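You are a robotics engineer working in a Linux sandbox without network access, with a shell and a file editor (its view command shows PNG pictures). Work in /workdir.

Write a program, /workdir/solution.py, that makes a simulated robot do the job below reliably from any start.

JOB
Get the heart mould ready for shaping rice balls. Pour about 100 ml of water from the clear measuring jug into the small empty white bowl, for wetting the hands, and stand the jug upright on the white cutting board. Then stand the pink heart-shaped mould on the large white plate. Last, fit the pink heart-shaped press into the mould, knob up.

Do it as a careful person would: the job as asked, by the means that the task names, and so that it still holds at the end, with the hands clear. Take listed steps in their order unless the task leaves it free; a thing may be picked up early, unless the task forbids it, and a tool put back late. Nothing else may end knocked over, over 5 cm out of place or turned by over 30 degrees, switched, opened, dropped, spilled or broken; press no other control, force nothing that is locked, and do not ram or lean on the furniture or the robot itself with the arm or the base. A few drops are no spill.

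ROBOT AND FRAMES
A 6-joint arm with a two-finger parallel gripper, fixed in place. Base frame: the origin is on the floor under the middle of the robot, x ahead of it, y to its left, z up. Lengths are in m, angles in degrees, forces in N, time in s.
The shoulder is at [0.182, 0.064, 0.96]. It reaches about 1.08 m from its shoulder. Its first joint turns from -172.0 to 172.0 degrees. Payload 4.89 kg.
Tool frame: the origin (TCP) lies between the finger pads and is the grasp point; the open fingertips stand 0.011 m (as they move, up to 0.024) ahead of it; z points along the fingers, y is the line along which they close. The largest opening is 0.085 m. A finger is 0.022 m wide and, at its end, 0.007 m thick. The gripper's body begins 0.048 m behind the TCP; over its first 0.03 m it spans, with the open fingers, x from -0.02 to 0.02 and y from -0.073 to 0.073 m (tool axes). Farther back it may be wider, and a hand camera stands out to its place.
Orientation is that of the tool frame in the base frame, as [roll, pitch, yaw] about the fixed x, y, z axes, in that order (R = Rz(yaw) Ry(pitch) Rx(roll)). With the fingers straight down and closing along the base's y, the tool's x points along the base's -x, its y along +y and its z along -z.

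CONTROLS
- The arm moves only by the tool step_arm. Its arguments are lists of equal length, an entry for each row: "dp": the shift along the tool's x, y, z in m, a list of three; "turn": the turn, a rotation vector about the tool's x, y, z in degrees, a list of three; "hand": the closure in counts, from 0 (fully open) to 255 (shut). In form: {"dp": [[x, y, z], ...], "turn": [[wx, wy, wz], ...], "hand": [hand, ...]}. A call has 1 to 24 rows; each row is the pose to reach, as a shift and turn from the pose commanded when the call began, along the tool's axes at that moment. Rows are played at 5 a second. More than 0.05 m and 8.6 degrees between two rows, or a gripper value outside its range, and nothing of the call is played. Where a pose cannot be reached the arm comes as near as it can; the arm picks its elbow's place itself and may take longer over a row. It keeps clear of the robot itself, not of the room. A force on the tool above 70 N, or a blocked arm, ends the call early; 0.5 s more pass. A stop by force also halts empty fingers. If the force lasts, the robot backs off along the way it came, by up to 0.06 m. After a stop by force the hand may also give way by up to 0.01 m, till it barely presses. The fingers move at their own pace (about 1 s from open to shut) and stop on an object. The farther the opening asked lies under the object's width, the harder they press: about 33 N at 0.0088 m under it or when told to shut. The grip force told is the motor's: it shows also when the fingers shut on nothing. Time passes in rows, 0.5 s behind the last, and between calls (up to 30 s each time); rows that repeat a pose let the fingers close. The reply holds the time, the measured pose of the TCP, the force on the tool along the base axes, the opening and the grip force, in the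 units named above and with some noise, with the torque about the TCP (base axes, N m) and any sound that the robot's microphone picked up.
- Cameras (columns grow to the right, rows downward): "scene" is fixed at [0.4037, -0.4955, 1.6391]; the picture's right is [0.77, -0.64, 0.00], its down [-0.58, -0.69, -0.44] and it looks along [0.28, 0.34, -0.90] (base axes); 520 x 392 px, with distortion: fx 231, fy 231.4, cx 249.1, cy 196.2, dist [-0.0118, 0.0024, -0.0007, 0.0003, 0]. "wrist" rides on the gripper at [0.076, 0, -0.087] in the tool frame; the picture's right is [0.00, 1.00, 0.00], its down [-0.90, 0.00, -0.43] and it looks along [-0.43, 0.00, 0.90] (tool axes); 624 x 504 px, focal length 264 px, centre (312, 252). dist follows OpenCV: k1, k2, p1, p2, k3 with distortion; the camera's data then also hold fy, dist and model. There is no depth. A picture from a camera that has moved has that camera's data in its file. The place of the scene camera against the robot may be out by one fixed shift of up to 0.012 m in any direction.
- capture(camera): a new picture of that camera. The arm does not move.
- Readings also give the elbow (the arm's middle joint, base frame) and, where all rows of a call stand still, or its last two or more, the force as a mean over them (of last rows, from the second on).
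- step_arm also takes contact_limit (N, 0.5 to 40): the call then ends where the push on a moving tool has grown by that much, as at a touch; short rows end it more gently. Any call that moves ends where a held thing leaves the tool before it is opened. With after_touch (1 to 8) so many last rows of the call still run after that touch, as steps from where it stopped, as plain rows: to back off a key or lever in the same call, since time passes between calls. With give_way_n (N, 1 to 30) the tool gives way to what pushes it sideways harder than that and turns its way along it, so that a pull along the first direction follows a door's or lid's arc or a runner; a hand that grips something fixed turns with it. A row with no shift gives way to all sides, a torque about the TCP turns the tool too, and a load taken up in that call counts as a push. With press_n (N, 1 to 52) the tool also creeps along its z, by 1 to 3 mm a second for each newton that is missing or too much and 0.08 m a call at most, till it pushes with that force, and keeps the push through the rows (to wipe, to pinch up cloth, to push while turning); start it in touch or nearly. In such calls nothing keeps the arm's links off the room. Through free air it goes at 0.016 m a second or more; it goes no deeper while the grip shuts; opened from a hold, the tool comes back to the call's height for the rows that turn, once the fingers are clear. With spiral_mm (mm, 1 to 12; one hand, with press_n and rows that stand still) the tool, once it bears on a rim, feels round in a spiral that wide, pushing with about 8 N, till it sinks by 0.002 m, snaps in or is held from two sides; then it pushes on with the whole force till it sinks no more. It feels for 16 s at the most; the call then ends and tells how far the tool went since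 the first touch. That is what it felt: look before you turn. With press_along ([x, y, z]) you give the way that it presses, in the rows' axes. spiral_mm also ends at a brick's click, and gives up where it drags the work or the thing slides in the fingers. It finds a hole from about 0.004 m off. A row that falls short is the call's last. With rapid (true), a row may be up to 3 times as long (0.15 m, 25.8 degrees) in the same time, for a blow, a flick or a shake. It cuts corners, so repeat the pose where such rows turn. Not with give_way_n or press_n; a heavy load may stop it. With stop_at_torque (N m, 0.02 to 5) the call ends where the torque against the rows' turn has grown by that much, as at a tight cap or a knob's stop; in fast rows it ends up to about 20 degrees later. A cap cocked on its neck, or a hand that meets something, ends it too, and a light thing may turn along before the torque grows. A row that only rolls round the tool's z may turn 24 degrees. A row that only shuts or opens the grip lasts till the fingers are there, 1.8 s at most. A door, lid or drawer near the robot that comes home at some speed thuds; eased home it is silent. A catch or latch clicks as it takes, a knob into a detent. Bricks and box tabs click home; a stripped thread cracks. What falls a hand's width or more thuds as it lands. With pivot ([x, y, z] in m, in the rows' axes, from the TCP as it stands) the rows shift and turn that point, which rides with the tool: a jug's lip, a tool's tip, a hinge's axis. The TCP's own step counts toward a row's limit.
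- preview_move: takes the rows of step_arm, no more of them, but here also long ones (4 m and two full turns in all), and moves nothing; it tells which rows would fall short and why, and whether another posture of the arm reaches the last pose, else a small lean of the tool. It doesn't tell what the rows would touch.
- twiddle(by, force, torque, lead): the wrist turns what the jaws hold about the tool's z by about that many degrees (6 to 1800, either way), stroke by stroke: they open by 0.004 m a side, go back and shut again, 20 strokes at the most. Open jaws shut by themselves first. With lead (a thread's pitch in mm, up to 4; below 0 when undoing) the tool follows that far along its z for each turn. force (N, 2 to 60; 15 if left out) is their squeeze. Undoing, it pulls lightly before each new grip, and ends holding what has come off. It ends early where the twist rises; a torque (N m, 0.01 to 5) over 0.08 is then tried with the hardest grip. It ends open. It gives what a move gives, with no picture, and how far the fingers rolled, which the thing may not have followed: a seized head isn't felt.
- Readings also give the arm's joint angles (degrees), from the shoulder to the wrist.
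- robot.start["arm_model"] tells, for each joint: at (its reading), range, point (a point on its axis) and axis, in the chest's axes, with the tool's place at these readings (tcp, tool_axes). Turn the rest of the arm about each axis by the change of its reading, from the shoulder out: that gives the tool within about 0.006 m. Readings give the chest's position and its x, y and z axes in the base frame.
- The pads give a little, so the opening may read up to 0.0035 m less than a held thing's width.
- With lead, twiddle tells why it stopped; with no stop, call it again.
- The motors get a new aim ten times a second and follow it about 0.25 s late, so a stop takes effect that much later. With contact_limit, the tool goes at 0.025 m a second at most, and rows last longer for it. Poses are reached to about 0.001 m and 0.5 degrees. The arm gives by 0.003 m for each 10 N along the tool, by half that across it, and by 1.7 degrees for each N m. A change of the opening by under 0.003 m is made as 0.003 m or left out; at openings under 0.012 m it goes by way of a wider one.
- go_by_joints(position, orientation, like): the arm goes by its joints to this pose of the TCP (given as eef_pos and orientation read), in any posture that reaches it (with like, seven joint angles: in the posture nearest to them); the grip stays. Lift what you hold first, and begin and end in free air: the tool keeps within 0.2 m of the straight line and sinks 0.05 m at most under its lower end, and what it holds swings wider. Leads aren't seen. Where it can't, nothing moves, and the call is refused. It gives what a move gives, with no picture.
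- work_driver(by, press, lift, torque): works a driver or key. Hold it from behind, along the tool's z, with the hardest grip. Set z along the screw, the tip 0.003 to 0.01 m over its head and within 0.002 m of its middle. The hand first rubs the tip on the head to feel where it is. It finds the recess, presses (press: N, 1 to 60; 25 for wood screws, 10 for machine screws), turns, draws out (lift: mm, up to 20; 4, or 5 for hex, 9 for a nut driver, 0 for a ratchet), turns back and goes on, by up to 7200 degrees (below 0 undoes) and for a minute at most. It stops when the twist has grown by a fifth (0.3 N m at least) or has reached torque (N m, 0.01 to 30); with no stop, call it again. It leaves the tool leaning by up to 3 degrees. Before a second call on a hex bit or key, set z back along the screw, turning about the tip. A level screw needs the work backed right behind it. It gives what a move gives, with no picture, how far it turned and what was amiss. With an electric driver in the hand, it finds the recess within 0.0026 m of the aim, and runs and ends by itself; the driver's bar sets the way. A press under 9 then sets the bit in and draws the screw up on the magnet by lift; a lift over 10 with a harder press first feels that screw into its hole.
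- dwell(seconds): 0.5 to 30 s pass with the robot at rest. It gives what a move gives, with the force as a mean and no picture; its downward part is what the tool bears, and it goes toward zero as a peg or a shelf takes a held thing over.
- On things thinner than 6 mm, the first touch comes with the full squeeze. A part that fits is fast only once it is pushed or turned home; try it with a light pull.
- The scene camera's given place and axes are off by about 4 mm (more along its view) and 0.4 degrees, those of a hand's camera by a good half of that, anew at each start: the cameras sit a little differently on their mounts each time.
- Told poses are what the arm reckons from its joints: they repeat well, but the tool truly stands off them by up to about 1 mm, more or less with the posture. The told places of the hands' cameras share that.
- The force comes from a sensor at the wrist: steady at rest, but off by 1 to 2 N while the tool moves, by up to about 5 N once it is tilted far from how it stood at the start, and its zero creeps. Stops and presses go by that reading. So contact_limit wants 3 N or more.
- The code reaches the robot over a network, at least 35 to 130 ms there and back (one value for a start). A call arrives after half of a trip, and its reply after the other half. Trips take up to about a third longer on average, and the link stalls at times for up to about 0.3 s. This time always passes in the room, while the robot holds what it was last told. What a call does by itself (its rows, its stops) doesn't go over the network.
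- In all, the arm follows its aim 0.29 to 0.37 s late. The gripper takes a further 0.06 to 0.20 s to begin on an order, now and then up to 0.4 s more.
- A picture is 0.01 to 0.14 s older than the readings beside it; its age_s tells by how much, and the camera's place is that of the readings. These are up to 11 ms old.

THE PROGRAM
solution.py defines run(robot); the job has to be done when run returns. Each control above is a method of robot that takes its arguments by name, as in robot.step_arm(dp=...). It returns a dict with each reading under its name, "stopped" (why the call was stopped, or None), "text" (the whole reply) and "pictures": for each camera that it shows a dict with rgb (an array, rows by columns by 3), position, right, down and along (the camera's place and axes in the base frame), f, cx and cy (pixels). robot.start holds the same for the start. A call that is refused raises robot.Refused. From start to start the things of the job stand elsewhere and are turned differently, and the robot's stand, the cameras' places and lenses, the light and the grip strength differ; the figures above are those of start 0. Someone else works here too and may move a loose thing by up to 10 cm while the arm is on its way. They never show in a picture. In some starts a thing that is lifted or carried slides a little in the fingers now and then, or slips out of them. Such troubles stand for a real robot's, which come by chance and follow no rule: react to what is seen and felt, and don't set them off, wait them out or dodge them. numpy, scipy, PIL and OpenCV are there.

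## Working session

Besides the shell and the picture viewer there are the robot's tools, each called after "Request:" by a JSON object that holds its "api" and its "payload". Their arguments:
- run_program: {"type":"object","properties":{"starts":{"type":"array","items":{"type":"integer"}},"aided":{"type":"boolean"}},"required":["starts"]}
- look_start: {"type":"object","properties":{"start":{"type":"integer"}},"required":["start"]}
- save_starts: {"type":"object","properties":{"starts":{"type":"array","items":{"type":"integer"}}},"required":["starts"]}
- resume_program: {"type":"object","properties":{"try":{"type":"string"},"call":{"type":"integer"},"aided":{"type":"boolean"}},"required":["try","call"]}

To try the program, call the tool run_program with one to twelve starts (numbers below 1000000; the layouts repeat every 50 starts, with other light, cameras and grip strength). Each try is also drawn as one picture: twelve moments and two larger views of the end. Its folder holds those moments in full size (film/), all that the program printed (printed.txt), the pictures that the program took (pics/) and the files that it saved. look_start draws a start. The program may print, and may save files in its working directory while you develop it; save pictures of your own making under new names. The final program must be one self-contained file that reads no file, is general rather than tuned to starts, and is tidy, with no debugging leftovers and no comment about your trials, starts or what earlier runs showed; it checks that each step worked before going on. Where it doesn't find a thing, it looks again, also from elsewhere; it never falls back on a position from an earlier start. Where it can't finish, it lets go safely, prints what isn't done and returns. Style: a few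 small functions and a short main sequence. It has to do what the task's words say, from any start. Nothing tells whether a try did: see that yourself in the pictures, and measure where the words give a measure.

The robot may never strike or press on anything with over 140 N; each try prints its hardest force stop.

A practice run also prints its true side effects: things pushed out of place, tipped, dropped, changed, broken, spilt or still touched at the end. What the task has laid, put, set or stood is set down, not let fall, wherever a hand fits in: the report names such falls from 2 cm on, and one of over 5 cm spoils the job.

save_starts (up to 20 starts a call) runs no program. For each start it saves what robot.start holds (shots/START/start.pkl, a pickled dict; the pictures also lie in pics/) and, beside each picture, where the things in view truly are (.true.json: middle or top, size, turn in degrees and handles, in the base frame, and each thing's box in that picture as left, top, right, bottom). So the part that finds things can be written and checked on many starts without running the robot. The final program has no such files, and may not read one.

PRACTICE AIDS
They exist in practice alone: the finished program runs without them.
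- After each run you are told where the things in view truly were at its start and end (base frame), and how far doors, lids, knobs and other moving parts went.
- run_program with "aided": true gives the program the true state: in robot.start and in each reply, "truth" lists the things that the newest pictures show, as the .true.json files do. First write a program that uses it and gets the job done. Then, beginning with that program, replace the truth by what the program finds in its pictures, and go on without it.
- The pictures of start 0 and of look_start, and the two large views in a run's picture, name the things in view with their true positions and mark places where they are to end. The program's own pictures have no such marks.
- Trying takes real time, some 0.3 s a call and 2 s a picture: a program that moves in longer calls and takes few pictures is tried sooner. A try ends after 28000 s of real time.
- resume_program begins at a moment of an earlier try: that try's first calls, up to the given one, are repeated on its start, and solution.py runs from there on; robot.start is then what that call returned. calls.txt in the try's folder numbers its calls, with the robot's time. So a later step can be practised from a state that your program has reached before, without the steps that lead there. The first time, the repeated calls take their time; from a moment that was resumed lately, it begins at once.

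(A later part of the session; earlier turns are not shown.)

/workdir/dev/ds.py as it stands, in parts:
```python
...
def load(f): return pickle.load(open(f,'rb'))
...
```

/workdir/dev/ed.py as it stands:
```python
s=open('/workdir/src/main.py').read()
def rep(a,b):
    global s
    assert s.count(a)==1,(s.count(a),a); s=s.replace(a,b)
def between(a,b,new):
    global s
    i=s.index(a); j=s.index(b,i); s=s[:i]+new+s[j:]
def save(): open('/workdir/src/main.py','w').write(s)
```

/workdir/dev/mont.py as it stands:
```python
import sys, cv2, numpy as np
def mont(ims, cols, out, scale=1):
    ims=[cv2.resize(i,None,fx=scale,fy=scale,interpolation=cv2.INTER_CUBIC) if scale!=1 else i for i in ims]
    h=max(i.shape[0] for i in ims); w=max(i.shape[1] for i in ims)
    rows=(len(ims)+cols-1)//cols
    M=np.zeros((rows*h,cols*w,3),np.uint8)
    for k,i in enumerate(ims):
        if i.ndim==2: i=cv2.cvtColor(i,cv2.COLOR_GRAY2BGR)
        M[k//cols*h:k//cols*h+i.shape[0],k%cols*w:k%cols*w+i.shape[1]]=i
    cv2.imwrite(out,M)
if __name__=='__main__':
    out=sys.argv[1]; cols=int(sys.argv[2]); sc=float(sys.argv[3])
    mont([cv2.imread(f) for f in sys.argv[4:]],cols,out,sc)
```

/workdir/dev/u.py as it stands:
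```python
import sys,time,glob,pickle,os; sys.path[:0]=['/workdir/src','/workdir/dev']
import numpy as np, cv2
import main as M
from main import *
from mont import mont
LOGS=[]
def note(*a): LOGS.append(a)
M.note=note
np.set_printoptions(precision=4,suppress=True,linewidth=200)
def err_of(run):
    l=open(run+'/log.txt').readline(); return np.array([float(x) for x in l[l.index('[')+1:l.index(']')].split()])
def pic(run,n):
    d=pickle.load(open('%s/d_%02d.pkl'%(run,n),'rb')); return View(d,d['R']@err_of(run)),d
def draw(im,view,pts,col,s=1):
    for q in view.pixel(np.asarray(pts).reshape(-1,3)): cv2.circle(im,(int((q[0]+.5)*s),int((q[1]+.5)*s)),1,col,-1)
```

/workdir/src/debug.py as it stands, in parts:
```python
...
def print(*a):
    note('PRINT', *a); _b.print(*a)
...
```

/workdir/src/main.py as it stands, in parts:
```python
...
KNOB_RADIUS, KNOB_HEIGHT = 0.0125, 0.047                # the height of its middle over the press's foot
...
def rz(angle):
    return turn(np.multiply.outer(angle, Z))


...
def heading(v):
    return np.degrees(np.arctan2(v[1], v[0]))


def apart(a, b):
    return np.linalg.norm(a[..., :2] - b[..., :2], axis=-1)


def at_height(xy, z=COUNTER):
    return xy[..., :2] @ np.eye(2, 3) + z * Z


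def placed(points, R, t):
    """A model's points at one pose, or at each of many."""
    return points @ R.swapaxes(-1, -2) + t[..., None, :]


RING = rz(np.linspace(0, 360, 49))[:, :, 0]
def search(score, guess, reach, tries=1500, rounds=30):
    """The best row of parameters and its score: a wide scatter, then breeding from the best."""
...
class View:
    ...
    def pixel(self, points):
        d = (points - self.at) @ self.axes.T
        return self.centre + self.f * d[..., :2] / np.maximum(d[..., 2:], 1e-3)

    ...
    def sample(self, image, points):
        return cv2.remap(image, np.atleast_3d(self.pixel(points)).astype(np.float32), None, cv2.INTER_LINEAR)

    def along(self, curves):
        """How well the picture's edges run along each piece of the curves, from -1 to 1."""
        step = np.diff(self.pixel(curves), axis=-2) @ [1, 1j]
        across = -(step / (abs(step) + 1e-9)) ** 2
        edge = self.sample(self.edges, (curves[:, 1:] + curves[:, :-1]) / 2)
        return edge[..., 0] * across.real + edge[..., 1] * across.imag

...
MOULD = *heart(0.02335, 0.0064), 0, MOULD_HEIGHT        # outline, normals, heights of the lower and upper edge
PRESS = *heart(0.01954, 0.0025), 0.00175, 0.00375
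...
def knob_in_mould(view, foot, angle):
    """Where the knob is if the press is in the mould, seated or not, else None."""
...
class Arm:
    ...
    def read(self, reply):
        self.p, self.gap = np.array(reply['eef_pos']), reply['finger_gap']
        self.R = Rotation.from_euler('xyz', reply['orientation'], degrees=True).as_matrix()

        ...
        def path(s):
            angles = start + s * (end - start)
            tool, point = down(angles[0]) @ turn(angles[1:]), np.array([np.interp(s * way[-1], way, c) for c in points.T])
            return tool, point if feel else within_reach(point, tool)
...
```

Request:
{"api": "run_program", "payload": {"starts": [0,2,3,4,5,6,7,10], "aided": true}}

```text
start 0: the program ran to its end; ended at 224 s after 126 calls; force stops 0; side effects: none; picture: runs/021_start0/film.png
truly, at the start (base frame, m): measuring jug middle [0.499, -0.417, 0.972], turned -61.0 degrees; small rice bowl middle [0.465, -0.213, 0.93], turned -102.0 degrees; board top [0.815, 0.03, 0.911], turned -89.0 degrees; heart rice mould middle [0.591, 0.057, 0.918], turned -153.0 degrees; serving plate top [0.737, -0.406, 0.906], turned 159.0 degrees; heart rice press middle [0.545, 0.167, 0.928], turned -91.0 degrees; heart mould top [0.591, 0.056, 0.9], turned -153.0 degrees
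truly, at the end (base frame, m): measuring jug middle [0.823, 0.015, 0.983], turned -60.0 degrees; small rice bowl middle [0.465, -0.213, 0.93], turned -102.0 degrees; board top [0.815, 0.03, 0.911], turned -89.0 degrees; heart rice mould middle [0.739, -0.41, 0.924], turned -164.0 degrees; heart rice press middle [0.739, -0.411, 0.934], turned -164.0 degrees; serving plate middle [0.737, -0.406, 0.91], turned 159.0 degrees; right unit drawer middle [0.627, -0.25, 0.78], slid to 0.0 (shut 0.0, open 0.475)
truly, parts that move: right unit drawer slides from 0 (shut) to 475 (open) mm: 0 at the start, 0 to 0 on the way, 0 at the end; lunch box catch turns from 0 (shut) to 100 (open) degrees: 0 at the start, 0 to 0 on the way, 0 at the end; lunch box lid turns from 0 (shut) to 105 (open) degrees: -0 at the start, -0 to -0 on the way, -0 at the end
fit_press: what was held slipped
fit_press: it has moved, or something is in the way
Done, with about 96 ml in the bowl.

start 2: the program ran to its end; ended at 219 s after 122 calls; force stops 0; side effects: none; picture: runs/021_start2/film.png
truly, at the start (base frame, m): measuring jug middle [0.512, -0.317, 0.972], turned -100.0 degrees; small rice bowl middle [0.483, -0.138, 0.93], turned -96.0 degrees; board top [0.765, 0.03, 0.911], turned -89.0 degrees; heart rice mould middle [0.429, 0.108, 0.918], turned 154.0 degrees; serving plate top [0.727, -0.388, 0.906], turned 177.0 degrees; heart rice press middle [0.394, 0.223, 0.928], turned 91.0 degrees; heart mould top [0.429, 0.107, 0.9], turned 154.0 degrees
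truly, at the end (base frame, m): measuring jug middle [0.774, 0.018, 0.983], turned -60.0 degrees; small rice bowl middle [0.483, -0.138, 0.93], turned -96.0 degrees; heart rice mould middle [0.728, -0.389, 0.924], turned 103.0 degrees; serving plate top [0.727, -0.388, 0.906], turned 177.0 degrees; heart rice press middle [0.729, -0.389, 0.934], turned 102.0 degrees; heart mould top [0.728, -0.389, 0.906], turned 103.0 degrees; serving plate middle [0.727, -0.388, 0.91], turned 177.0 degrees; lunch box lid middle [0.997, -0.365, 0.967], turned to -0.0 degrees (shut 0.0, open 105.0); lunch box middle [1.0, -0.365, 0.921], turned -86.0 degrees; right unit drawer middle [0.577, -0.25, 0.78], slid to 0.0 (shut 0.0, open 0.475)
truly, parts that move: right unit drawer slides from 0 (shut) to 475 (open) mm: 0 at the start, 0 to 0 on the way, 0 at the end; lunch box catch turns from 0 (shut) to 100 (open) degrees: 0 at the start, 0 to 0 on the way, 0 at the end; right middle cupboard door turns from 0 (shut) to 108 (open) degrees: 0 at the start, 0 to 0 on the way, 0 at the end; lunch box lid turns from 0 (shut) to 105 (open) degrees: -0 at the start, -0 to -0 on the way, -0 at the end
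stand_mould: it has moved, or something is in the way
fit_press: what was held slipped
Done, with about 103 ml in the bowl.

start 3: the program ran to its end; ended at 192 s after 110 calls; force stops 0; side effects: none; picture: runs/021_start3/film.png
truly, at the start (base frame, m): measuring jug middle [0.438, -0.346, 0.972], turned 104.0 degrees; small rice bowl middle [0.466, -0.056, 0.93], turned -116.0 degrees; board top [0.765, 0.08, 0.911], turned -89.0 degrees; heart rice mould middle [0.476, 0.158, 0.918], turned 91.0 degrees; serving plate top [0.694, -0.241, 0.906], turned -8.0 degrees; heart rice press middle [0.442, 0.264, 0.928], turned -108.0 degrees; heart mould top [0.475, 0.158, 0.9], turned 91.0 degrees
truly, at the end (base frame, m): measuring jug middle [0.774, 0.067, 0.983], turned -60.0 degrees; small rice bowl middle [0.466, -0.056, 0.93], turned -116.0 degrees; board top [0.765, 0.08, 0.911], turned -89.0 degrees; heart rice mould middle [0.696, -0.244, 0.924], turned 26.0 degrees; serving plate top [0.694, -0.241, 0.906], turned -8.0 degrees; heart rice press middle [0.696, -0.244, 0.934], turned 26.0 degrees; heart mould top [0.696, -0.244, 0.906], turned 26.0 degrees; serving plate middle [0.694, -0.241, 0.91], turned -8.0 degrees; lunch box catch middle [0.923, -0.321, 0.944], turned to 0.0 degrees (shut 0.0, open 100.0); dip dish middle [0.88, -0.195, 0.913], turned -90.0 degrees; lunch box lid middle [0.997, -0.315, 0.967], turned to -0.0 degrees (shut 0.0, open 105.0); lunch box middle [1.0, -0.315, 0.921], turned -86.0 degrees; nori strip middle [0.998, -0.135, 0.905], its own corners [[0.95, -0.119, 0.904], [0.95, -0.152, 0.904], [1.045, -0.152, 0.904], [1.045, -0.119, 0.904]], 100% lying open; nori strip middle [1.0,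 -0.085, 0.905], its own corners [[0.954, -0.065, 0.904], [0.951, -0.097, 0.904], [1.046, -0.106, 0.904], [1.049, -0.073, 0.904]], 100% lying open; nori tray middle [1.0, -0.085, 0.906], turned -93.0 degrees; nori strip middle [1.002, -0.035, 0.905], its own corners [[0.955, -0.018, 0.904], [0.954, -0.051, 0.904], [1.049, -0.053, 0.904], [1.05, -0.02, 0.904]], 100% lying open
truly, parts that move: lunch box catch turns from 0 (shut) to 100 (open) degrees: 0 at the start, 0 to 0 on the way, 0 at the end; lunch box lid turns from 0 (shut) to 105 (open) degrees: -0 at the start, -0 to -0 on the way, -0 at the end
fit_press: what was held slipped
Done, with about 98 ml in the bowl.

start 4: the program ran to its end; ended at 210 s after 112 calls; force stops 0; side effects: none; picture: runs/021_start4/film.png
truly, at the start (base frame, m): measuring jug middle [0.456, -0.266, 0.972], turned -138.0 degrees; small rice bowl middle [0.483, -0.054, 0.93], turned 125.0 degrees; board top [0.765, 0.08, 0.911], turned -88.0 degrees; heart rice mould middle [0.396, 0.262, 0.918], turned -120.0 degrees; serving plate top [0.725, -0.359, 0.906], turned 80.0 degrees; heart rice press middle [0.575, 0.202, 0.928], turned -11.0 degrees; heart mould top [0.397, 0.262, 0.9], turned -120.0 degrees; white board middle [0.765, 0.08, 0.905], turned -88.0 degrees
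truly, at the end (base frame, m): measuring jug middle [0.772, 0.066, 0.983], turned -60.0 degrees; small rice bowl middle [0.483, -0.054, 0.93], turned 125.0 degrees; board top [0.765, 0.08, 0.911], turned -88.0 degrees; heart rice mould middle [0.726, -0.362, 0.924], turned -161.0 degrees; heart rice press middle [0.726, -0.361, 0.934], turned -161.0 degrees; serving plate middle [0.725, -0.359, 0.91], turned 80.0 degrees; lunch box catch middle [0.923, -0.32, 0.944], turned to 0.0 degrees (shut 0.0, open 100.0); lunch box lid middle [0.997, -0.315, 0.967], turned to -0.0 degrees (shut 0.0, open 105.0); dip dish middle [0.88, -0.195, 0.913], turned -90.0 degrees; lunch box middle [1.0, -0.315, 0.921], turned -86.0 degrees; right unit drawer middle [0.577, -0.2, 0.78], slid to 0.0 (shut 0.0, open 0.475)
truly, parts that move: right unit drawer slides from 0 (shut) to 475 (open) mm: 0 at the start, 0 to 0 on the way, 0 at the end; right middle cupboard door turns from 0 (shut) to 108 (open) degrees: 0 at the start, 0 to 0 on the way, 0 at the end; lunch box catch turns from 0 (shut) to 100 (open) degrees: 0 at the start, 0 to 0 on the way, 0 at the end; lunch box lid turns from 0 (shut) to 105 (open) degrees: -0 at the start, -0 to -0 on the way, -0 at the end
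fit_press: what was held slipped
Done, with about 101 ml in the bowl.

start 5: the program ran to its end; ended at 160 s after 93 calls; force stops 0; side effects: none; picture: runs/021_start5/film.png
truly, at the start (base frame, m): measuring jug middle [0.408, -0.252, 0.972], turned -104.0 degrees; small rice bowl middle [0.394, -0.025, 0.93], turned 20.0 degrees; board top [0.765, 0.08, 0.911], turned -88.0 degrees; heart rice mould middle [0.488, 0.208, 0.918], turned -25.0 degrees; serving plate top [0.654, -0.341, 0.906], turned 54.0 degrees; heart rice press middle [0.526, 0.376, 0.928], turned -81.0 degrees; heart mould top [0.488, 0.209, 0.9], turned -25.0 degrees; triangle rice press middle [0.687, 0.36, 0.928], turned -90.0 degrees
truly, at the end (base frame, m): measuring jug middle [0.774, 0.067, 0.983], turned -60.0 degrees; small rice bowl middle [0.394, -0.025, 0.93], turned 21.0 degrees; board top [0.765, 0.08, 0.911], turned -88.0 degrees; heart rice mould middle [0.656, -0.339, 0.924], turned -78.0 degrees; serving plate top [0.654, -0.341, 0.906], turned 54.0 degrees; heart rice press middle [0.656, -0.339, 0.934], turned -79.0 degrees; heart mould top [0.657, -0.339, 0.906], turned -78.0 degrees; serving plate middle [0.654, -0.341, 0.91], turned 54.0 degrees; lunch box catch middle [0.923, -0.32, 0.944], turned to 0.0 degrees (shut 0.0, open 100.0); dip dish middle [0.88, -0.195, 0.913], turned -90.0 degrees; lunch box lid middle [0.997, -0.315, 0.967], turned to -0.0 degrees (shut 0.0, open 105.0); lunch box middle [1.0, -0.315, 0.921], turned -86.0 degrees; right unit drawer middle [0.577, -0.2, 0.78], slid to 0.0 (shut 0.0, open 0.475); nori strip middle [0.998, -0.135, 0.905], its own corners [[0.95, -0.119, 0.904], [0.95, -0.151,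 0.904], [1.045, -0.151, 0.904], [1.045, -0.119, 0.904]], 100% lying open
truly, parts that move: right unit drawer slides from 0 (shut) to 475 (open) mm: 0 at the start, 0 to 0 on the way, 0 at the end; lunch box catch turns from 0 (shut) to 100 (open) degrees: 0 at the start, 0 to 0 on the way, 0 at the end; lunch box lid turns from 0 (shut) to 105 (open) degrees: -0 at the start, -0 to -0 on the way, -0 at the end
fit_press: what was held slipped
Done, with about 97 ml in the bowl.

start 6: the program ran to its end; ended at 291 s after 174 calls; force stops 0; side effects: none; picture: runs/021_start6/film.png
truly, at the start (base frame, m): measuring jug middle [0.435, -0.243, 0.972], turned 95.0 degrees; small rice bowl middle [0.399, -0.051, 0.93], turned -159.0 degrees; board top [0.765, 0.08, 0.911], turned -89.0 degrees; heart rice mould middle [0.394, 0.338, 0.918], turned 144.0 degrees; serving plate top [0.688, -0.276, 0.906], turned -128.0 degrees; heart rice press middle [0.565, 0.414, 0.928], turned 53.0 degrees; heart mould top [0.393, 0.337, 0.9], turned 144.0 degrees
truly, at the end (base frame, m): measuring jug middle [0.773, 0.069, 0.983], turned -58.0 degrees; small rice bowl middle [0.399, -0.051, 0.93], turned -159.0 degrees; board top [0.765, 0.08, 0.911], turned -89.0 degrees; heart rice mould middle [0.682, -0.276, 0.924], turned 110.0 degrees; serving plate top [0.688, -0.276, 0.906], turned -128.0 degrees; heart rice press middle [0.753, -0.155, 0.935], turned 108.0 degrees; heart mould top [0.681, -0.276, 0.906], turned 110.0 degrees; serving plate middle [0.688, -0.276, 0.91], turned -128.0 degrees; dip dish middle [0.88, -0.195, 0.913], turned -90.0 degrees; lunch box catch middle [0.923, -0.321, 0.944], turned to 0.0 degrees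 (shut 0.0, open 100.0); white board middle [0.765, 0.08, 0.905], turned -89.0 degrees; nori strip middle [0.998, -0.135, 0.905], its own corners [[0.95, -0.119, 0.904], [0.95, -0.152, 0.904], [1.045, -0.152, 0.904], [1.045, -0.119, 0.904]], 100% lying open; nori strip middle [1.0, -0.085, 0.905], its own corners [[0.954, -0.065, 0.904], [0.951, -0.097, 0.904], [1.046, -0.106, 0.904], [1.049, -0.073, 0.904]], 100% lying open; nori tray middle [1.0, -0.085, 0.906], turned -93.0 degrees; lunch box lid middle [0.997, -0.315, 0.967], turned to -0.0 degrees (shut 0.0, open 105.0); nori strip middle [1.002, -0.035, 0.905], its own corners [[0.955, -0.018, 0.904], [0.954, -0.051, 0.904], [1.049, -0.053, 0.904], [1.05, -0.02, 0.904]], 100% lying open
truly, parts that move: right unit drawer slides from 0 (shut) to 475 (open) mm: 0 at the start, 0 to 0 on the way, 0 at the end; right middle cupboard door turns from 0 (shut) to 108 (open) degrees: 0 at the start, 0 to 0 on the way, 0 at the end; lunch box catch turns from 0 (shut) to 100 (open) degrees: 0 at the start, 0 to 0 on the way, 0 at the end; lunch box lid turns from 0 (shut) to 105 (open) degrees: -0 at the start, -0 to -0 on the way, -0 at the end
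fit_press: what was held slipped
fit_press: it has moved, or something is in the way
fit_press: it has moved, or something is in the way
fit_press: it has moved, or something is in the way
fit_press: it has moved, or something is in the way
fit_press: it has moved, or something is in the way
fit_press: it has moved, or something is in the way
fit_press: it has moved, or something is in the way
Not done: the press in the mould

start 7: the program ran to its end; ended at 190 s after 106 calls; force stops 0; side effects: none; picture: runs/021_start7/film.png
truly, at the start (base frame, m): measuring jug middle [0.457, -0.427, 0.972], turned 1.0 degrees; small rice bowl middle [0.486, -0.164, 0.93], turned 103.0 degrees; board top [0.815, 0.03, 0.911], turned -88.0 degrees; heart rice mould middle [0.6, -0.017, 0.918], turned -99.0 degrees; serving plate top [0.705, -0.312, 0.906], turned -97.0 degrees; heart rice press middle [0.577, 0.279, 0.928], turned -28.0 degrees; heart mould top [0.601, -0.017, 0.9], turned -99.0 degrees
truly, at the end (base frame, m): measuring jug middle [0.826, 0.014, 0.983], turned -62.0 degrees; small rice bowl middle [0.486, -0.164, 0.93], turned 103.0 degrees; heart rice mould middle [0.706, -0.316, 0.924], turned -73.0 degrees; serving plate top [0.705, -0.312, 0.906], turned -97.0 degrees; heart rice press middle [0.706, -0.317, 0.934], turned -72.0 degrees; heart mould top [0.707, -0.316, 0.906], turned -73.0 degrees; serving plate middle [0.705, -0.312, 0.91], turned -97.0 degrees; lunch box catch middle [0.973, -0.37, 0.944], turned to 0.0 degrees (shut 0.0, open 100.0); dip dish middle [0.93, -0.245, 0.913], turned -90.0 degrees; lunch box lid middle [1.047, -0.365, 0.967], turned to -0.0 degrees (shut 0.0, open 105.0); lunch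 box middle [1.05, -0.365, 0.921], turned -86.0 degrees; right unit drawer middle [0.627, -0.25, 0.78], slid to 0.0 (shut 0.0, open 0.475); nori strip middle [1.048, -0.185, 0.905], its own corners [[1.0, -0.169, 0.904], [1.0, -0.201, 0.904], [1.095, -0.201, 0.904], [1.095, -0.169, 0.904]], 100% lying open; nori strip middle [1.05, -0.135, 0.905], its own corners [[1.004, -0.114, 0.904], [1.001, -0.147, 0.904], [1.096, -0.156, 0.904], [1.099, -0.123, 0.904]], 100% lying open; nori tray middle [1.05, -0.135, 0.906], turned -93.0 degrees; white board middle [0.815, 0.03, 0.905], turned -89.0 degrees
truly, parts that move: right unit drawer slides from 0 (shut) to 475 (open) mm: 0 at the start, 0 to 0 on the way, 0 at the end; lunch box catch turns from 0 (shut) to 100 (open) degrees: 0 at the start, 0 to 0 on the way, 0 at the end; lunch box lid turns from 0 (shut) to 105 (open) degrees: -0 at the start, -0 to -0 on the way, -0 at the end
fit_press: it has moved, or something is in the way
fit_press: what was held slipped
Done, with about 97 ml in the bowl.

start 10: the program ran to its end; ended at 243 s after 134 calls; force stops 0; side effects: none; picture: runs/021_start10/film.png
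truly, at the start (base frame, m): measuring jug middle [0.472, -0.324, 0.972], turned 45.0 degrees; small rice bowl middle [0.478, 0.065, 0.93], turned -174.0 degrees; board top [0.765, 0.13, 0.911], turned -89.0 degrees; heart rice mould middle [0.406, 0.415, 0.918], turned 53.0 degrees; serving plate top [0.719, -0.326, 0.907], turned -91.0 degrees; heart rice press middle [0.53, 0.336, 0.928], turned -69.0 degrees; heart mould top [0.405, 0.416, 0.9], turned 53.0 degrees; triangle rice press middle [0.687, 0.41, 0.928], turned -90.0 degrees
truly, at the end (base frame, m): measuring jug middle [0.777, 0.116, 0.983], turned -61.0 degrees; small rice bowl middle [0.478, 0.065, 0.93], turned -174.0 degrees; board top [0.765, 0.13, 0.911], turned -89.0 degrees; heart rice mould middle [0.718, -0.325, 0.925], turned 20.0 degrees; serving plate top [0.719, -0.326, 0.907], turned -91.0 degrees; heart rice press middle [0.718, -0.325, 0.935], turned 20.0 degrees; heart mould top [0.718, -0.324, 0.907], turned 20.0 degrees; serving plate middle [0.719, -0.326, 0.911], turned -91.0 degrees; lunch box catch middle [0.923, -0.271, 0.944], turned to 0.0 degrees (shut 0.0, open 100.0); lunch box lid middle [0.997, -0.265, 0.967], turned to -0.0 degrees (shut 0.0, open 105.0); lunch box middle [1.0, -0.265, 0.921], turned -86.0 degrees; dip dish middle [0.88, -0.145, 0.913], turned -90.0 degrees; nori strip middle [0.998, -0.085, 0.905], its own corners [[0.95, -0.069, 0.904], [0.95, -0.102, 0.904], [1.045, -0.102, 0.904], [1.045, -0.069, 0.904]], 100% lying open; nori strip middle [1.0, -0.035, 0.905], its own corners [[0.954, -0.015, 0.904], [0.951, -0.047, 0.904], [1.046, -0.056, 0.904], [1.049, -0.023, 0.904]], 100% lying open; nori tray middle [1.0, -0.035, 0.906], turned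 -93.0 degrees; right unit drawer middle [0.577, -0.15, 0.78], slid to 0.0 (shut 0.0, open 0.475)
truly, parts that move: right unit drawer slides from 0 (shut) to 475 (open) mm: 0 at the start, 0 to 0 on the way, 0 at the end; lunch box catch turns from 0 (shut) to 100 (open) degrees: 0 at the start, 0 to 0 on the way, 0 at the end; right middle cupboard door turns from 0 (shut) to 108 (open) degrees: 0 at the start, 0 to 0 on the way, 0 at the end; lunch box lid turns from 0 (shut) to 105 (open) degrees: -0 at the start, -0 to -0 on the way, -0 at the end
stand_mould: it has moved, or something is in the way
stand_mould: what was held slipped
Done, with about 107 ml in the bowl.
```

```bash
cd /workdir && for s in 0 2 3 4 5 7; do echo "== $s"; sed -n '/INJECT/,$p' runs/021_start$s/log.txt | grep -v "rim 0\|mould floor\|STEP\|in place\|route" | cut -c1-130 | head -12; done; echo == 6; sed -n '/INJECT/,$p' runs/021_start6/log.txt | cut -c1-170 | head -40;  echo == 10; sed -n '/INJECT/,/STEP fit/p' runs/021_start10/log.txt | cut -c1-170
```

```text
== 0
 143.6 c81 p29 INJECT y [0.5518 0.1242 1.0004]
 146.9 c83 p29 PRINT fit_press: what was held slipped
 158.0 c89 p30 best [ 0.7368 -0.4102  0.906 ] -163.953 1.000
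 163.1 c91 p31 best [0.5299 0.1581 0.9   ] -102.539 0.882
 165.1 c93 p32 best [0.5294 0.1584 0.9   ] -102.865 0.999
 171.5 c98 p34 PRINT fit_press: it has moved, or something is in the way
 182.3 c104 p35 best [ 0.7369 -0.4104  0.906 ] -163.999 1.000
 187.8 c106 p36 best [0.4359 0.1638 0.9   ] -91.967 0.998
 189.8 c108 p37 best [0.4357 0.1639 0.9   ] -92.415 0.999
 198.3 c114 p39 gap 0.026
 207.7 c118 p40 press held [-0.4814 -0.6366 -0.3049  0.5495 -0.027   0.3177] 0.736
 207.7 c118 p40 best [ 0.7389 -0.4102  0.906 ] -164.006 1.000
== 2
 162.8 c93 p32 INJECT y [ 0.5729 -0.0076  1.    ]
 168.0 c95 p32 PRINT fit_press: what was held slipped
 178.5 c101 p33 best [ 0.7279 -0.3883  0.906 ] 103.112 1.000
 183.2 c103 p34 best [0.5986 0.0006 0.9   ] 113.803 0.999
 185.4 c105 p35 best [0.599  0.0008 0.9   ] 113.840 0.999
 194.8 c111 p37 gap 0.027
 201.3 c114 p38 press held [-1.5378 -1.1012 -0.7395  0.3688  0.0953  2.0002] 0.690
 201.3 c114 p38 best [ 0.7289 -0.3894  0.906 ] 103.166 1.000
 210.9 c117 p38   stopped stopped in row 13: the force on the tool changed b [0.7294, -0.3898, 0.9683] [0.2, 0.0, 1.0] 0.027
 210.9 c117 p38 inserted [-0.0002 -0.0002 -0.0007]
 219.2 c122 p39 best [ 0.7274 -0.3879  0.906 ] 102.934 1.000
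 219.2 c122 p39 knob [-0.0007 -0.0001] 1.263
== 3
 143.4 c81 p29 INJECT y [ 0.7053 -0.1045  1.0087]
 148.7 c83 p29 PRINT fit_press: what was held slipped
 157.4 c89 p30 best [ 0.6985 -0.2446  0.906 ] 26.431 1.000
 159.8 c91 p31 best [ 0.7078 -0.0886  0.911 ] 114.307 0.998
 161.8 c93 p32 best [ 0.7077 -0.0886  0.911 ] 114.317 0.999
 171.2 c99 p34 gap 0.026
 177.2 c102 p35 press held [ 1.1131 -0.6245 -0.1083 -0.2173 -0.1442 -0.3091] 0.734
 177.2 c102 p35 best [ 0.698  -0.2434  0.906 ] 26.287 1.000
 186.2 c105 p35   stopped stopped in row 12: the force on the tool changed b [0.6981, -0.2431, 0.9671] [-0.4, 0.4, 0.8] 0.026
 186.2 c105 p35 inserted [0.0003 0.0004 0.0004]
 192.2 c110 p36 best [ 0.6987 -0.2437  0.906 ] 26.259 1.000
 192.2 c110 p36 knob [-0.0012  0.0016] 1.248
== 4
 156.5 c83 p29 INJECT y [ 0.7493 -0.2088  1.0094]
 160.5 c85 p29 PRINT fit_press: what was held slipped
 170.4 c91 p30 best [ 0.7263 -0.3607  0.906 ] -160.660 1.000
 173.0 c93 p31 best [ 0.7199 -0.1989  0.9   ] -109.937 0.932
 177.1 c95 p32 best [ 0.7205 -0.1999  0.9   ] -109.935 1.000
 187.3 c101 p34 gap 0.026
 192.5 c104 p35 press held [-0.2557  0.1766 -1.0775 -0.1843  0.0807 -0.1476] 0.669
 192.5 c104 p35 best [ 0.7261 -0.3609  0.906 ] -160.805 1.000
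 202.8 c107 p35   stopped stopped in row 12: the force on the tool changed b [0.726, -0.3604, 0.9675] [0.2, -1.1, 1.9] 0.026
 202.8 c107 p35 inserted [0.     0.0004 0.0006]
 209.8 c112 p36 best [ 0.7264 -0.3602  0.906 ] -161.004 1.000
 209.8 c112 p36 knob [-0.0001  0.0003] 1.254
== 5
 148.8 c85 p30 INJECT look [ 0.6555 -0.339   1.0159]
 151.8 c87 p30 PRINT fit_press: what was held slipped
 159.9 c93 p31 best [ 0.6567 -0.3396  0.906 ] -77.555 1.000
 159.9 c93 p31 knob [0.0004 0.0011] 1.255
 159.9 c93 p31 PRINT Done, with about 97 ml in the bowl.
== 7
 178.0 c98 p34 INJECT look [ 0.7053 -0.317   1.0155]
 181.2 c100 p34 PRINT fit_press: what was held slipped
 189.8 c106 p35 best [ 0.7068 -0.3172  0.906 ] -73.286 1.000
 189.8 c106 p35 knob [0.0004 0.0004] 1.265
 189.8 c106 p35 PRINT Done, with about 97 ml in the bowl.
== 6
 157.0 c85 p29 INJECT z [ 0.7263 -0.1505  1.0178]
 161.4 c87 p29 PRINT fit_press: what was held slipped
 166.5 c90 p29 STEP fit_press
 170.1 c93 p30 best [ 0.6814 -0.2747  0.906 ] 109.435 0.999
 170.1 c93 p30 mould floor 0.000
 170.1 c93 p30 rim 0.100 [ 0.6864 -0.2754] 0.960
 172.8 c95 p31 best [ 0.7502 -0.1591  0.9   ] 111.945 0.863
 176.6 c98 p32 in place 0.638
 179.3 c99 p32   stopped stopped in row 3: the force on the tool changed by [0.7504, -0.1593, 0.9736] [-0.3, 0.7, 1.4] 0.050
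 179.3 c99 p32 PRINT fit_press: it has moved, or something is in the way
 184.4 c102 p32 STEP fit_press
 187.6 c105 p33 best [ 0.6813 -0.2743  0.906 ] 109.568 0.999
 187.6 c105 p33 mould floor 0.000
 187.6 c105 p33 rim 0.100 [ 0.6854 -0.2746] 0.952
 190.3 c107 p34 best [ 0.7495 -0.1612  0.9   ] 107.312 0.856
 194.2 c110 p35 in place 0.625
 196.9 c111 p35   stopped stopped in row 3: the force on the tool changed by [0.7506, -0.1612, 0.9755] [0.2, 0.0, 1.0] 0.049
 196.9 c111 p35 PRINT fit_press: it has moved, or something is in the way
 202.0 c114 p35 STEP fit_press
 205.1 c117 p36 best [ 0.6815 -0.274   0.906 ] 109.248 1.000
 205.1 c117 p36 mould floor 0.000
 205.1 c117 p36 rim 0.100 [ 0.6859 -0.275 ] 0.951
 207.9 c119 p37 best [ 0.7488 -0.1611  0.9   ] 106.318 0.855
 211.9 c122 p38 in place 0.576
 214.6 c123 p38   stopped stopped in row 3: the force on the tool changed by [0.7489, -0.1613, 0.976] [0.2, 0.2, 1.4] 0.049
 214.6 c123 p38 PRINT fit_press: it has moved, or something is in the way
 219.9 c126 p38 STEP fit_press
 222.9 c129 p39 best [ 0.6814 -0.2744  0.906 ] 109.279 1.000
 222.9 c129 p39 mould floor 0.000
 222.9 c129 p39 rim 0.100 [ 0.6857 -0.2752] 0.954
 225.5 c131 p40 best [ 0.7489 -0.161   0.9   ] 107.330 0.856
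 229.3 c134 p41 in place 0.620
 232.0 c135 p41   stopped stopped in row 3: the force on the tool changed by [0.7494, -0.1615, 0.9756] [0.3, 0.3, 0.4] 0.049
 232.0 c135 p41 PRINT fit_press: it has moved, or something is in the way
 237.0 c138 p41 STEP fit_press
 240.1 c141 p42 best [ 0.6815 -0.2744  0.906 ] 109.179 1.000
 240.1 c141 p42 mould floor 0.000
 240.1 c141 p42 rim 0.100 [ 0.6854 -0.2745] 0.948
 243.5 c143 p43 best [ 0.7487 -0.1611  0.9   ] 107.287 0.856
 248.2 c146 p44 in place 0.611
== 10
 153.7 c86 p32 INJECT y [ 0.6632 -0.1645  0.9837]
 158.2 c88 p32 PRINT stand_mould: what was held slipped
 163.3 c91 p32 STEP stand_mould
 166.1 c94 p33 best [ 0.6637 -0.1489  0.9   ] 33.987 0.995
 168.5 c96 p34 best [ 0.6634 -0.1486  0.9   ] 33.893 1.000
 173.2 c99 p35 in place 0.972
 176.2 c101 p36 in place 0.936
 178.7 c102 p36 gap 0.003
 180.7 c103 p36 route [ 0.6751 -0.2338  0.6878 -0.2748] 0.216 0
 183.1 c105 p37 rim 0.100 [ 0.7181 -0.3265] 0.293
 188.1 c107 p37   stopped stopped in row 14: the force on the tool changed b [0.7066, -0.3482, 0.9377] [0.1, 0.1, 0.7] 0.003
 188.1 c107 p37 set down [ 0.0004 -0.0002  0.0017]
 194.7 c112 p38 best [ 0.7191 -0.3252  0.906 ] 20.287 1.000
 194.7 c112 p38 rim 0.100 [ 0.7177 -0.3244] 0.893
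 194.7 c112 p38 STEP fit_press
```

View /workdir/runs/021_start6/film.png

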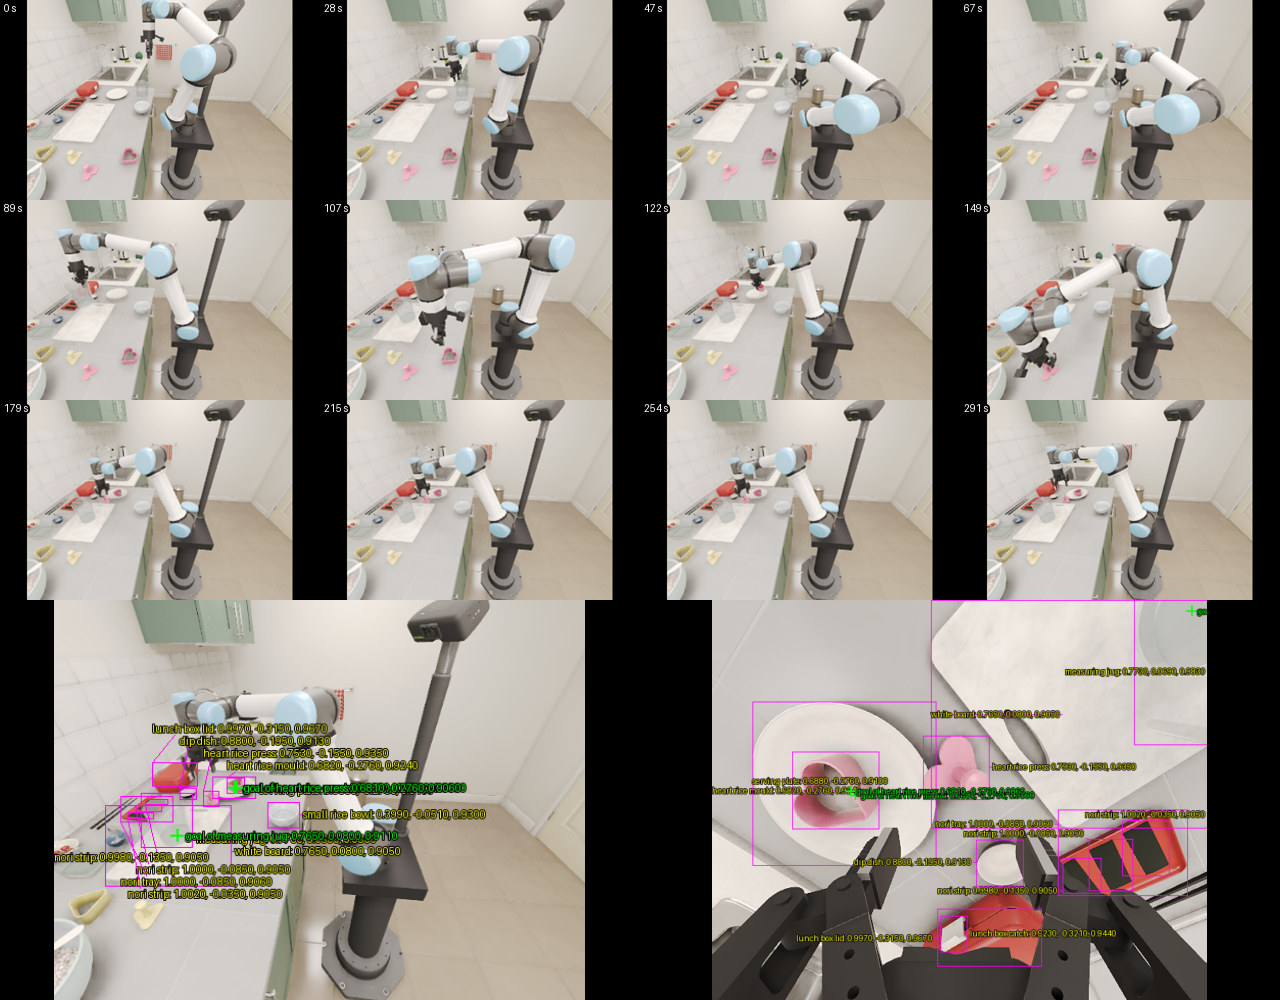

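```bash
cd /workdir && export OMP_NUM_THREADS=1 && cat > dev/e3.py <<'E'
import sys; sys.path.insert(0,'dev')
from ed import *
between("def knob_in_mould(view, foot, angle):","def press_in_hand",'''def mould_filled(view, foot, angle):
    """Whether the press shows inside the mould, seated or not."""
    floor = placed(0.55 * MOULD[0], rz(angle), foot)[None]
    note('mould floor', np.median(view.sample(view.pink, floor)))
    return np.median(view.sample(view.pink, floor)) > 0.09


def find_knob(view, foot):
    """The knob of a press with its foot about here, the heading towards which it leans, and the tilt."""
    def score(c):
        middles = at_height(c, foot[2] + KNOB_HEIGHT + 0.002)[:, None]
        pink = np.tanh(15 * view.sample(view.pink, middles + 0.6 * KNOB_RADIUS * RING)).mean(-1)
        return view.along(middles + KNOB_RADIUS * RING).mean(-1) + 0.3 * pink
    xy, fit = search(score, foot[:2], [0.055, 0.055], 4000)
    note('knob', xy - foot[:2], fit)
    tilt = np.degrees(np.arcsin(min(0.8, apart(xy, foot) / KNOB_HEIGHT)))
    return at_height(xy, foot[2] + KNOB_HEIGHT), heading(xy - foot[:2]), tilt


''')
save()
E
python dev/e3.py; cat > dev/t5.py <<'E'
from u import *
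import re
for run in sorted(glob.glob('runs/019_start*')+glob.glob('runs/02[01]_start*')):
    L=open(run+'/log.txt').read().split('STEP fit_press',1)[1].split('\n'); out=[]
    for a,b in zip(L,L[1:]):
        m=re.search(r' p(\d+) best \[(.*)\] \S+ (.*)',a)
        if m and 'in place' in b:
            v,d=pic(run,int(m[1])); foot=np.array(m[2].split(),float); k=find_knob(v,foot)
            out.append('%.0f(%.2f,%s)'%(k[2],LOGS[-1][2],m[3]))
    print(run[5:],*out[:3],end=' | ')
E
python dev/t5.py
```

```text
019_start1 3(0.85,0.893) 3(0.83,0.925) | 019_start12 2(0.80,0.999) | 019_start13 3(1.15,0.996) | 019_start16 30(0.75,0.999) | 019_start18 2(0.98,0.998) | 019_start20 1(0.88,0.997) | 019_start27 2(0.90,0.998) | 019_start28 30(0.85,0.999) 1(0.83,0.999) | 019_start5 32(0.72,0.998) | 019_start6 2(0.89,0.997) | 019_start61 2(0.81,0.999) 2(0.80,0.996) | 019_start9 30(0.76,0.956) | 020_start1 3(0.85,0.959) | 020_start15 3(0.96,0.999) | 020_start17 2(0.76,0.999) | 020_start18 30(0.85,0.990) | 020_start19 30(0.76,0.998) | 020_start21 1(0.86,0.999) 3(0.91,0.999) | 020_start22 3(0.92,0.999) 2(0.98,0.999) | 020_start23 4(1.02,0.999) | 020_start24 31(0.74,0.998) | 020_start25 2(0.79,0.999) | 020_start28 30(0.83,0.999) | 020_start29 30(0.72,0.999) | 021_start0 1(0.75,0.998) 1(0.80,0.999) 1(0.85,0.999) | 021_start10 2(0.70,0.999) | 021_start2 2(0.90,0.999) 3(1.03,0.999) | 021_start3 31(0.70,0.988) 3(0.91,0.999) | 021_start4 2(0.99,0.999) 1(1.10,1.000) | 021_start5 30(0.73,0.998) | 021_start6 2(0.91,0.998) 21(1.06,0.863) 23(1.11,0.856) | 021_start7 1(1.02,0.998) 2(1.03,0.998) | 
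```

```bash
cd /workdir && export OMP_NUM_THREADS=1 && cat > dev/t6.py <<'E'
from u import *
import re
S=[]
for run in sorted(glob.glob('runs/01[789]_start*')+glob.glob('runs/02[01]_start*')):
    t=open(run+'/log.txt').read()
    if 'STEP fit_press' not in t: continue
    L=t.split('STEP fit_press',1)[1].split('\n')
    for a,b in zip(L,L[1:]):
        m=re.search(r' p(\d+) best \[(.*)\] (\S+) (.*)',a)
        if m and 'in place' in b: S.append((run,int(m[1]),np.array(m[2].split(),float),float(m[3]),float(m[4])))
pickle.dump(S,open('/tmp/press_views.pkl','wb'))
ims=[]
for run,n,foot,ang,fit in S:
    if run[5:] in ('019_start16','019_start28','019_start5','019_start9','020_start18','020_start24','021_start6','019_start1','021_start3') and len(ims)<15:
        v,d=pic(run,n); c=v.pixel(foot).astype(int)
        ims.append(d['rgb'][c[1]-40:c[1]+40,c[0]-40:c[0]+40,::-1].copy())
mont(ims,5,'/tmp/a.png',3); print(len(S))
E
python dev/t6.py
```

```text
50
```

View /tmp/a.png

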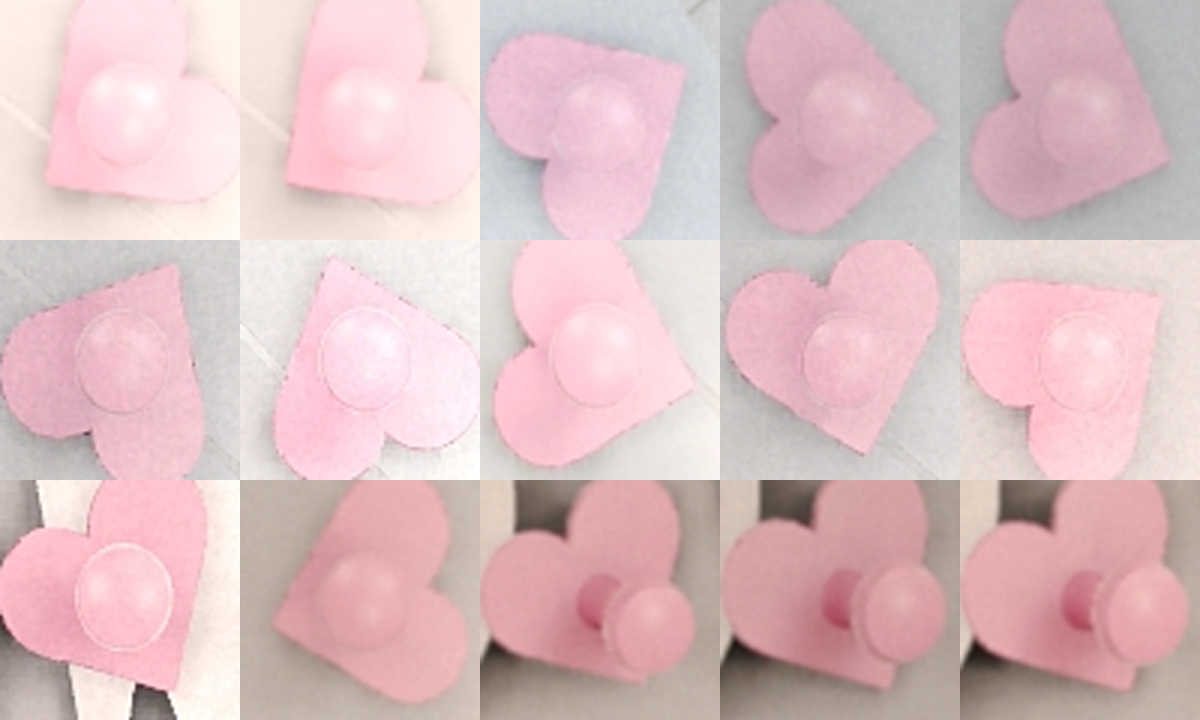

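```bash
cd /workdir && export OMP_NUM_THREADS=1 && cat > dev/e4.py <<'E'
import sys; sys.path.insert(0,'dev')
from ed import *
rep('''def find_knob(view, foot):
    """The knob of a press with its foot about here, the heading towards which it leans, and the tilt."""
''','''def find_knob(view, model, foot, angle):
    """The press's knob over the heart at this pose, the heading towards which it leans, and its tilt."""
    outline = view.pixel(placed(model[0] + model[3] * Z, rz(angle), foot))
    cv2.polylines(view.edges, outline.reshape(2, -1, 2).round().astype(np.int32), False, 0, 7)

''')
save()
E
python dev/e4.py; cat > dev/t5.py <<'E'
from u import *
import re
for run,n,foot,ang,fit in pickle.load(open('/tmp/press_views.pkl','rb')):
    v,d=pic(run,n); k=find_knob(v,PRESS,foot,ang); print('%.0f(%.2f)'%(k[2],LOGS[-1][2]),end=' ')
print()
for run in sorted(glob.glob('runs/019_start*')+glob.glob('runs/02[01]_start*')):
    L=open(run+'/log.txt').read().split('\n')
    for a,b in zip(L,L[2:]):
        m=re.search(r' p(\d+) best \[(.*)\] (\S+) (.*)',a)
        if m and ' knob ' in b:
            v,d=pic(run,int(m[1])); k=find_knob(v,MOULD,np.array(m[2].split(),float),float(m[3])); print('%.0f(%.2f)'%(k[2],LOGS[-1][2]),end=' ')
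E
python dev/t5.py
```

```text
3(0.85) 3(0.83) 2(0.80) 3(1.15) 1(0.73) 2(0.98) 1(0.88) 2(0.90) 1(0.82) 1(0.83) 1(0.71) 2(0.89) 2(0.81) 2(0.80) 1(0.70) 3(0.85) 3(0.96) 2(0.76) 2(0.83) 2(0.73) 1(0.86) 3(0.91) 3(0.92) 2(0.98) 4(1.02) 1(0.71) 2(0.79) 2(0.81) 1(0.67) 1(0.75) 1(0.80) 1(0.85) 2(0.70) 2(0.90) 3(1.03) 0(0.59) 3(0.91) 2(0.99) 1(1.10) 0(0.70) 2(0.91) 21(0.92) 24(0.97) 24(0.96) 23(0.96) 23(0.96) 23(0.97) 25(0.96) 1(1.02) 2(1.03) 
1(1.21) 3(1.26) 1(1.27) 3(1.25) 3(1.26) 2(1.26) 3(1.26) 0(1.26) 1(1.25) 2(1.26) 3(1.26) 0(1.20) 1(1.18) 3(1.26) 3(1.25) 1(1.26) 3(1.25) 2(1.26) 2(1.27) 2(1.26) 0(1.26) 0(1.26) 3(1.26) 1(1.26) 3(1.26) 2(1.24) 1(1.26) 2(1.25) 0(1.25) 1(1.25) 1(1.26) 
```

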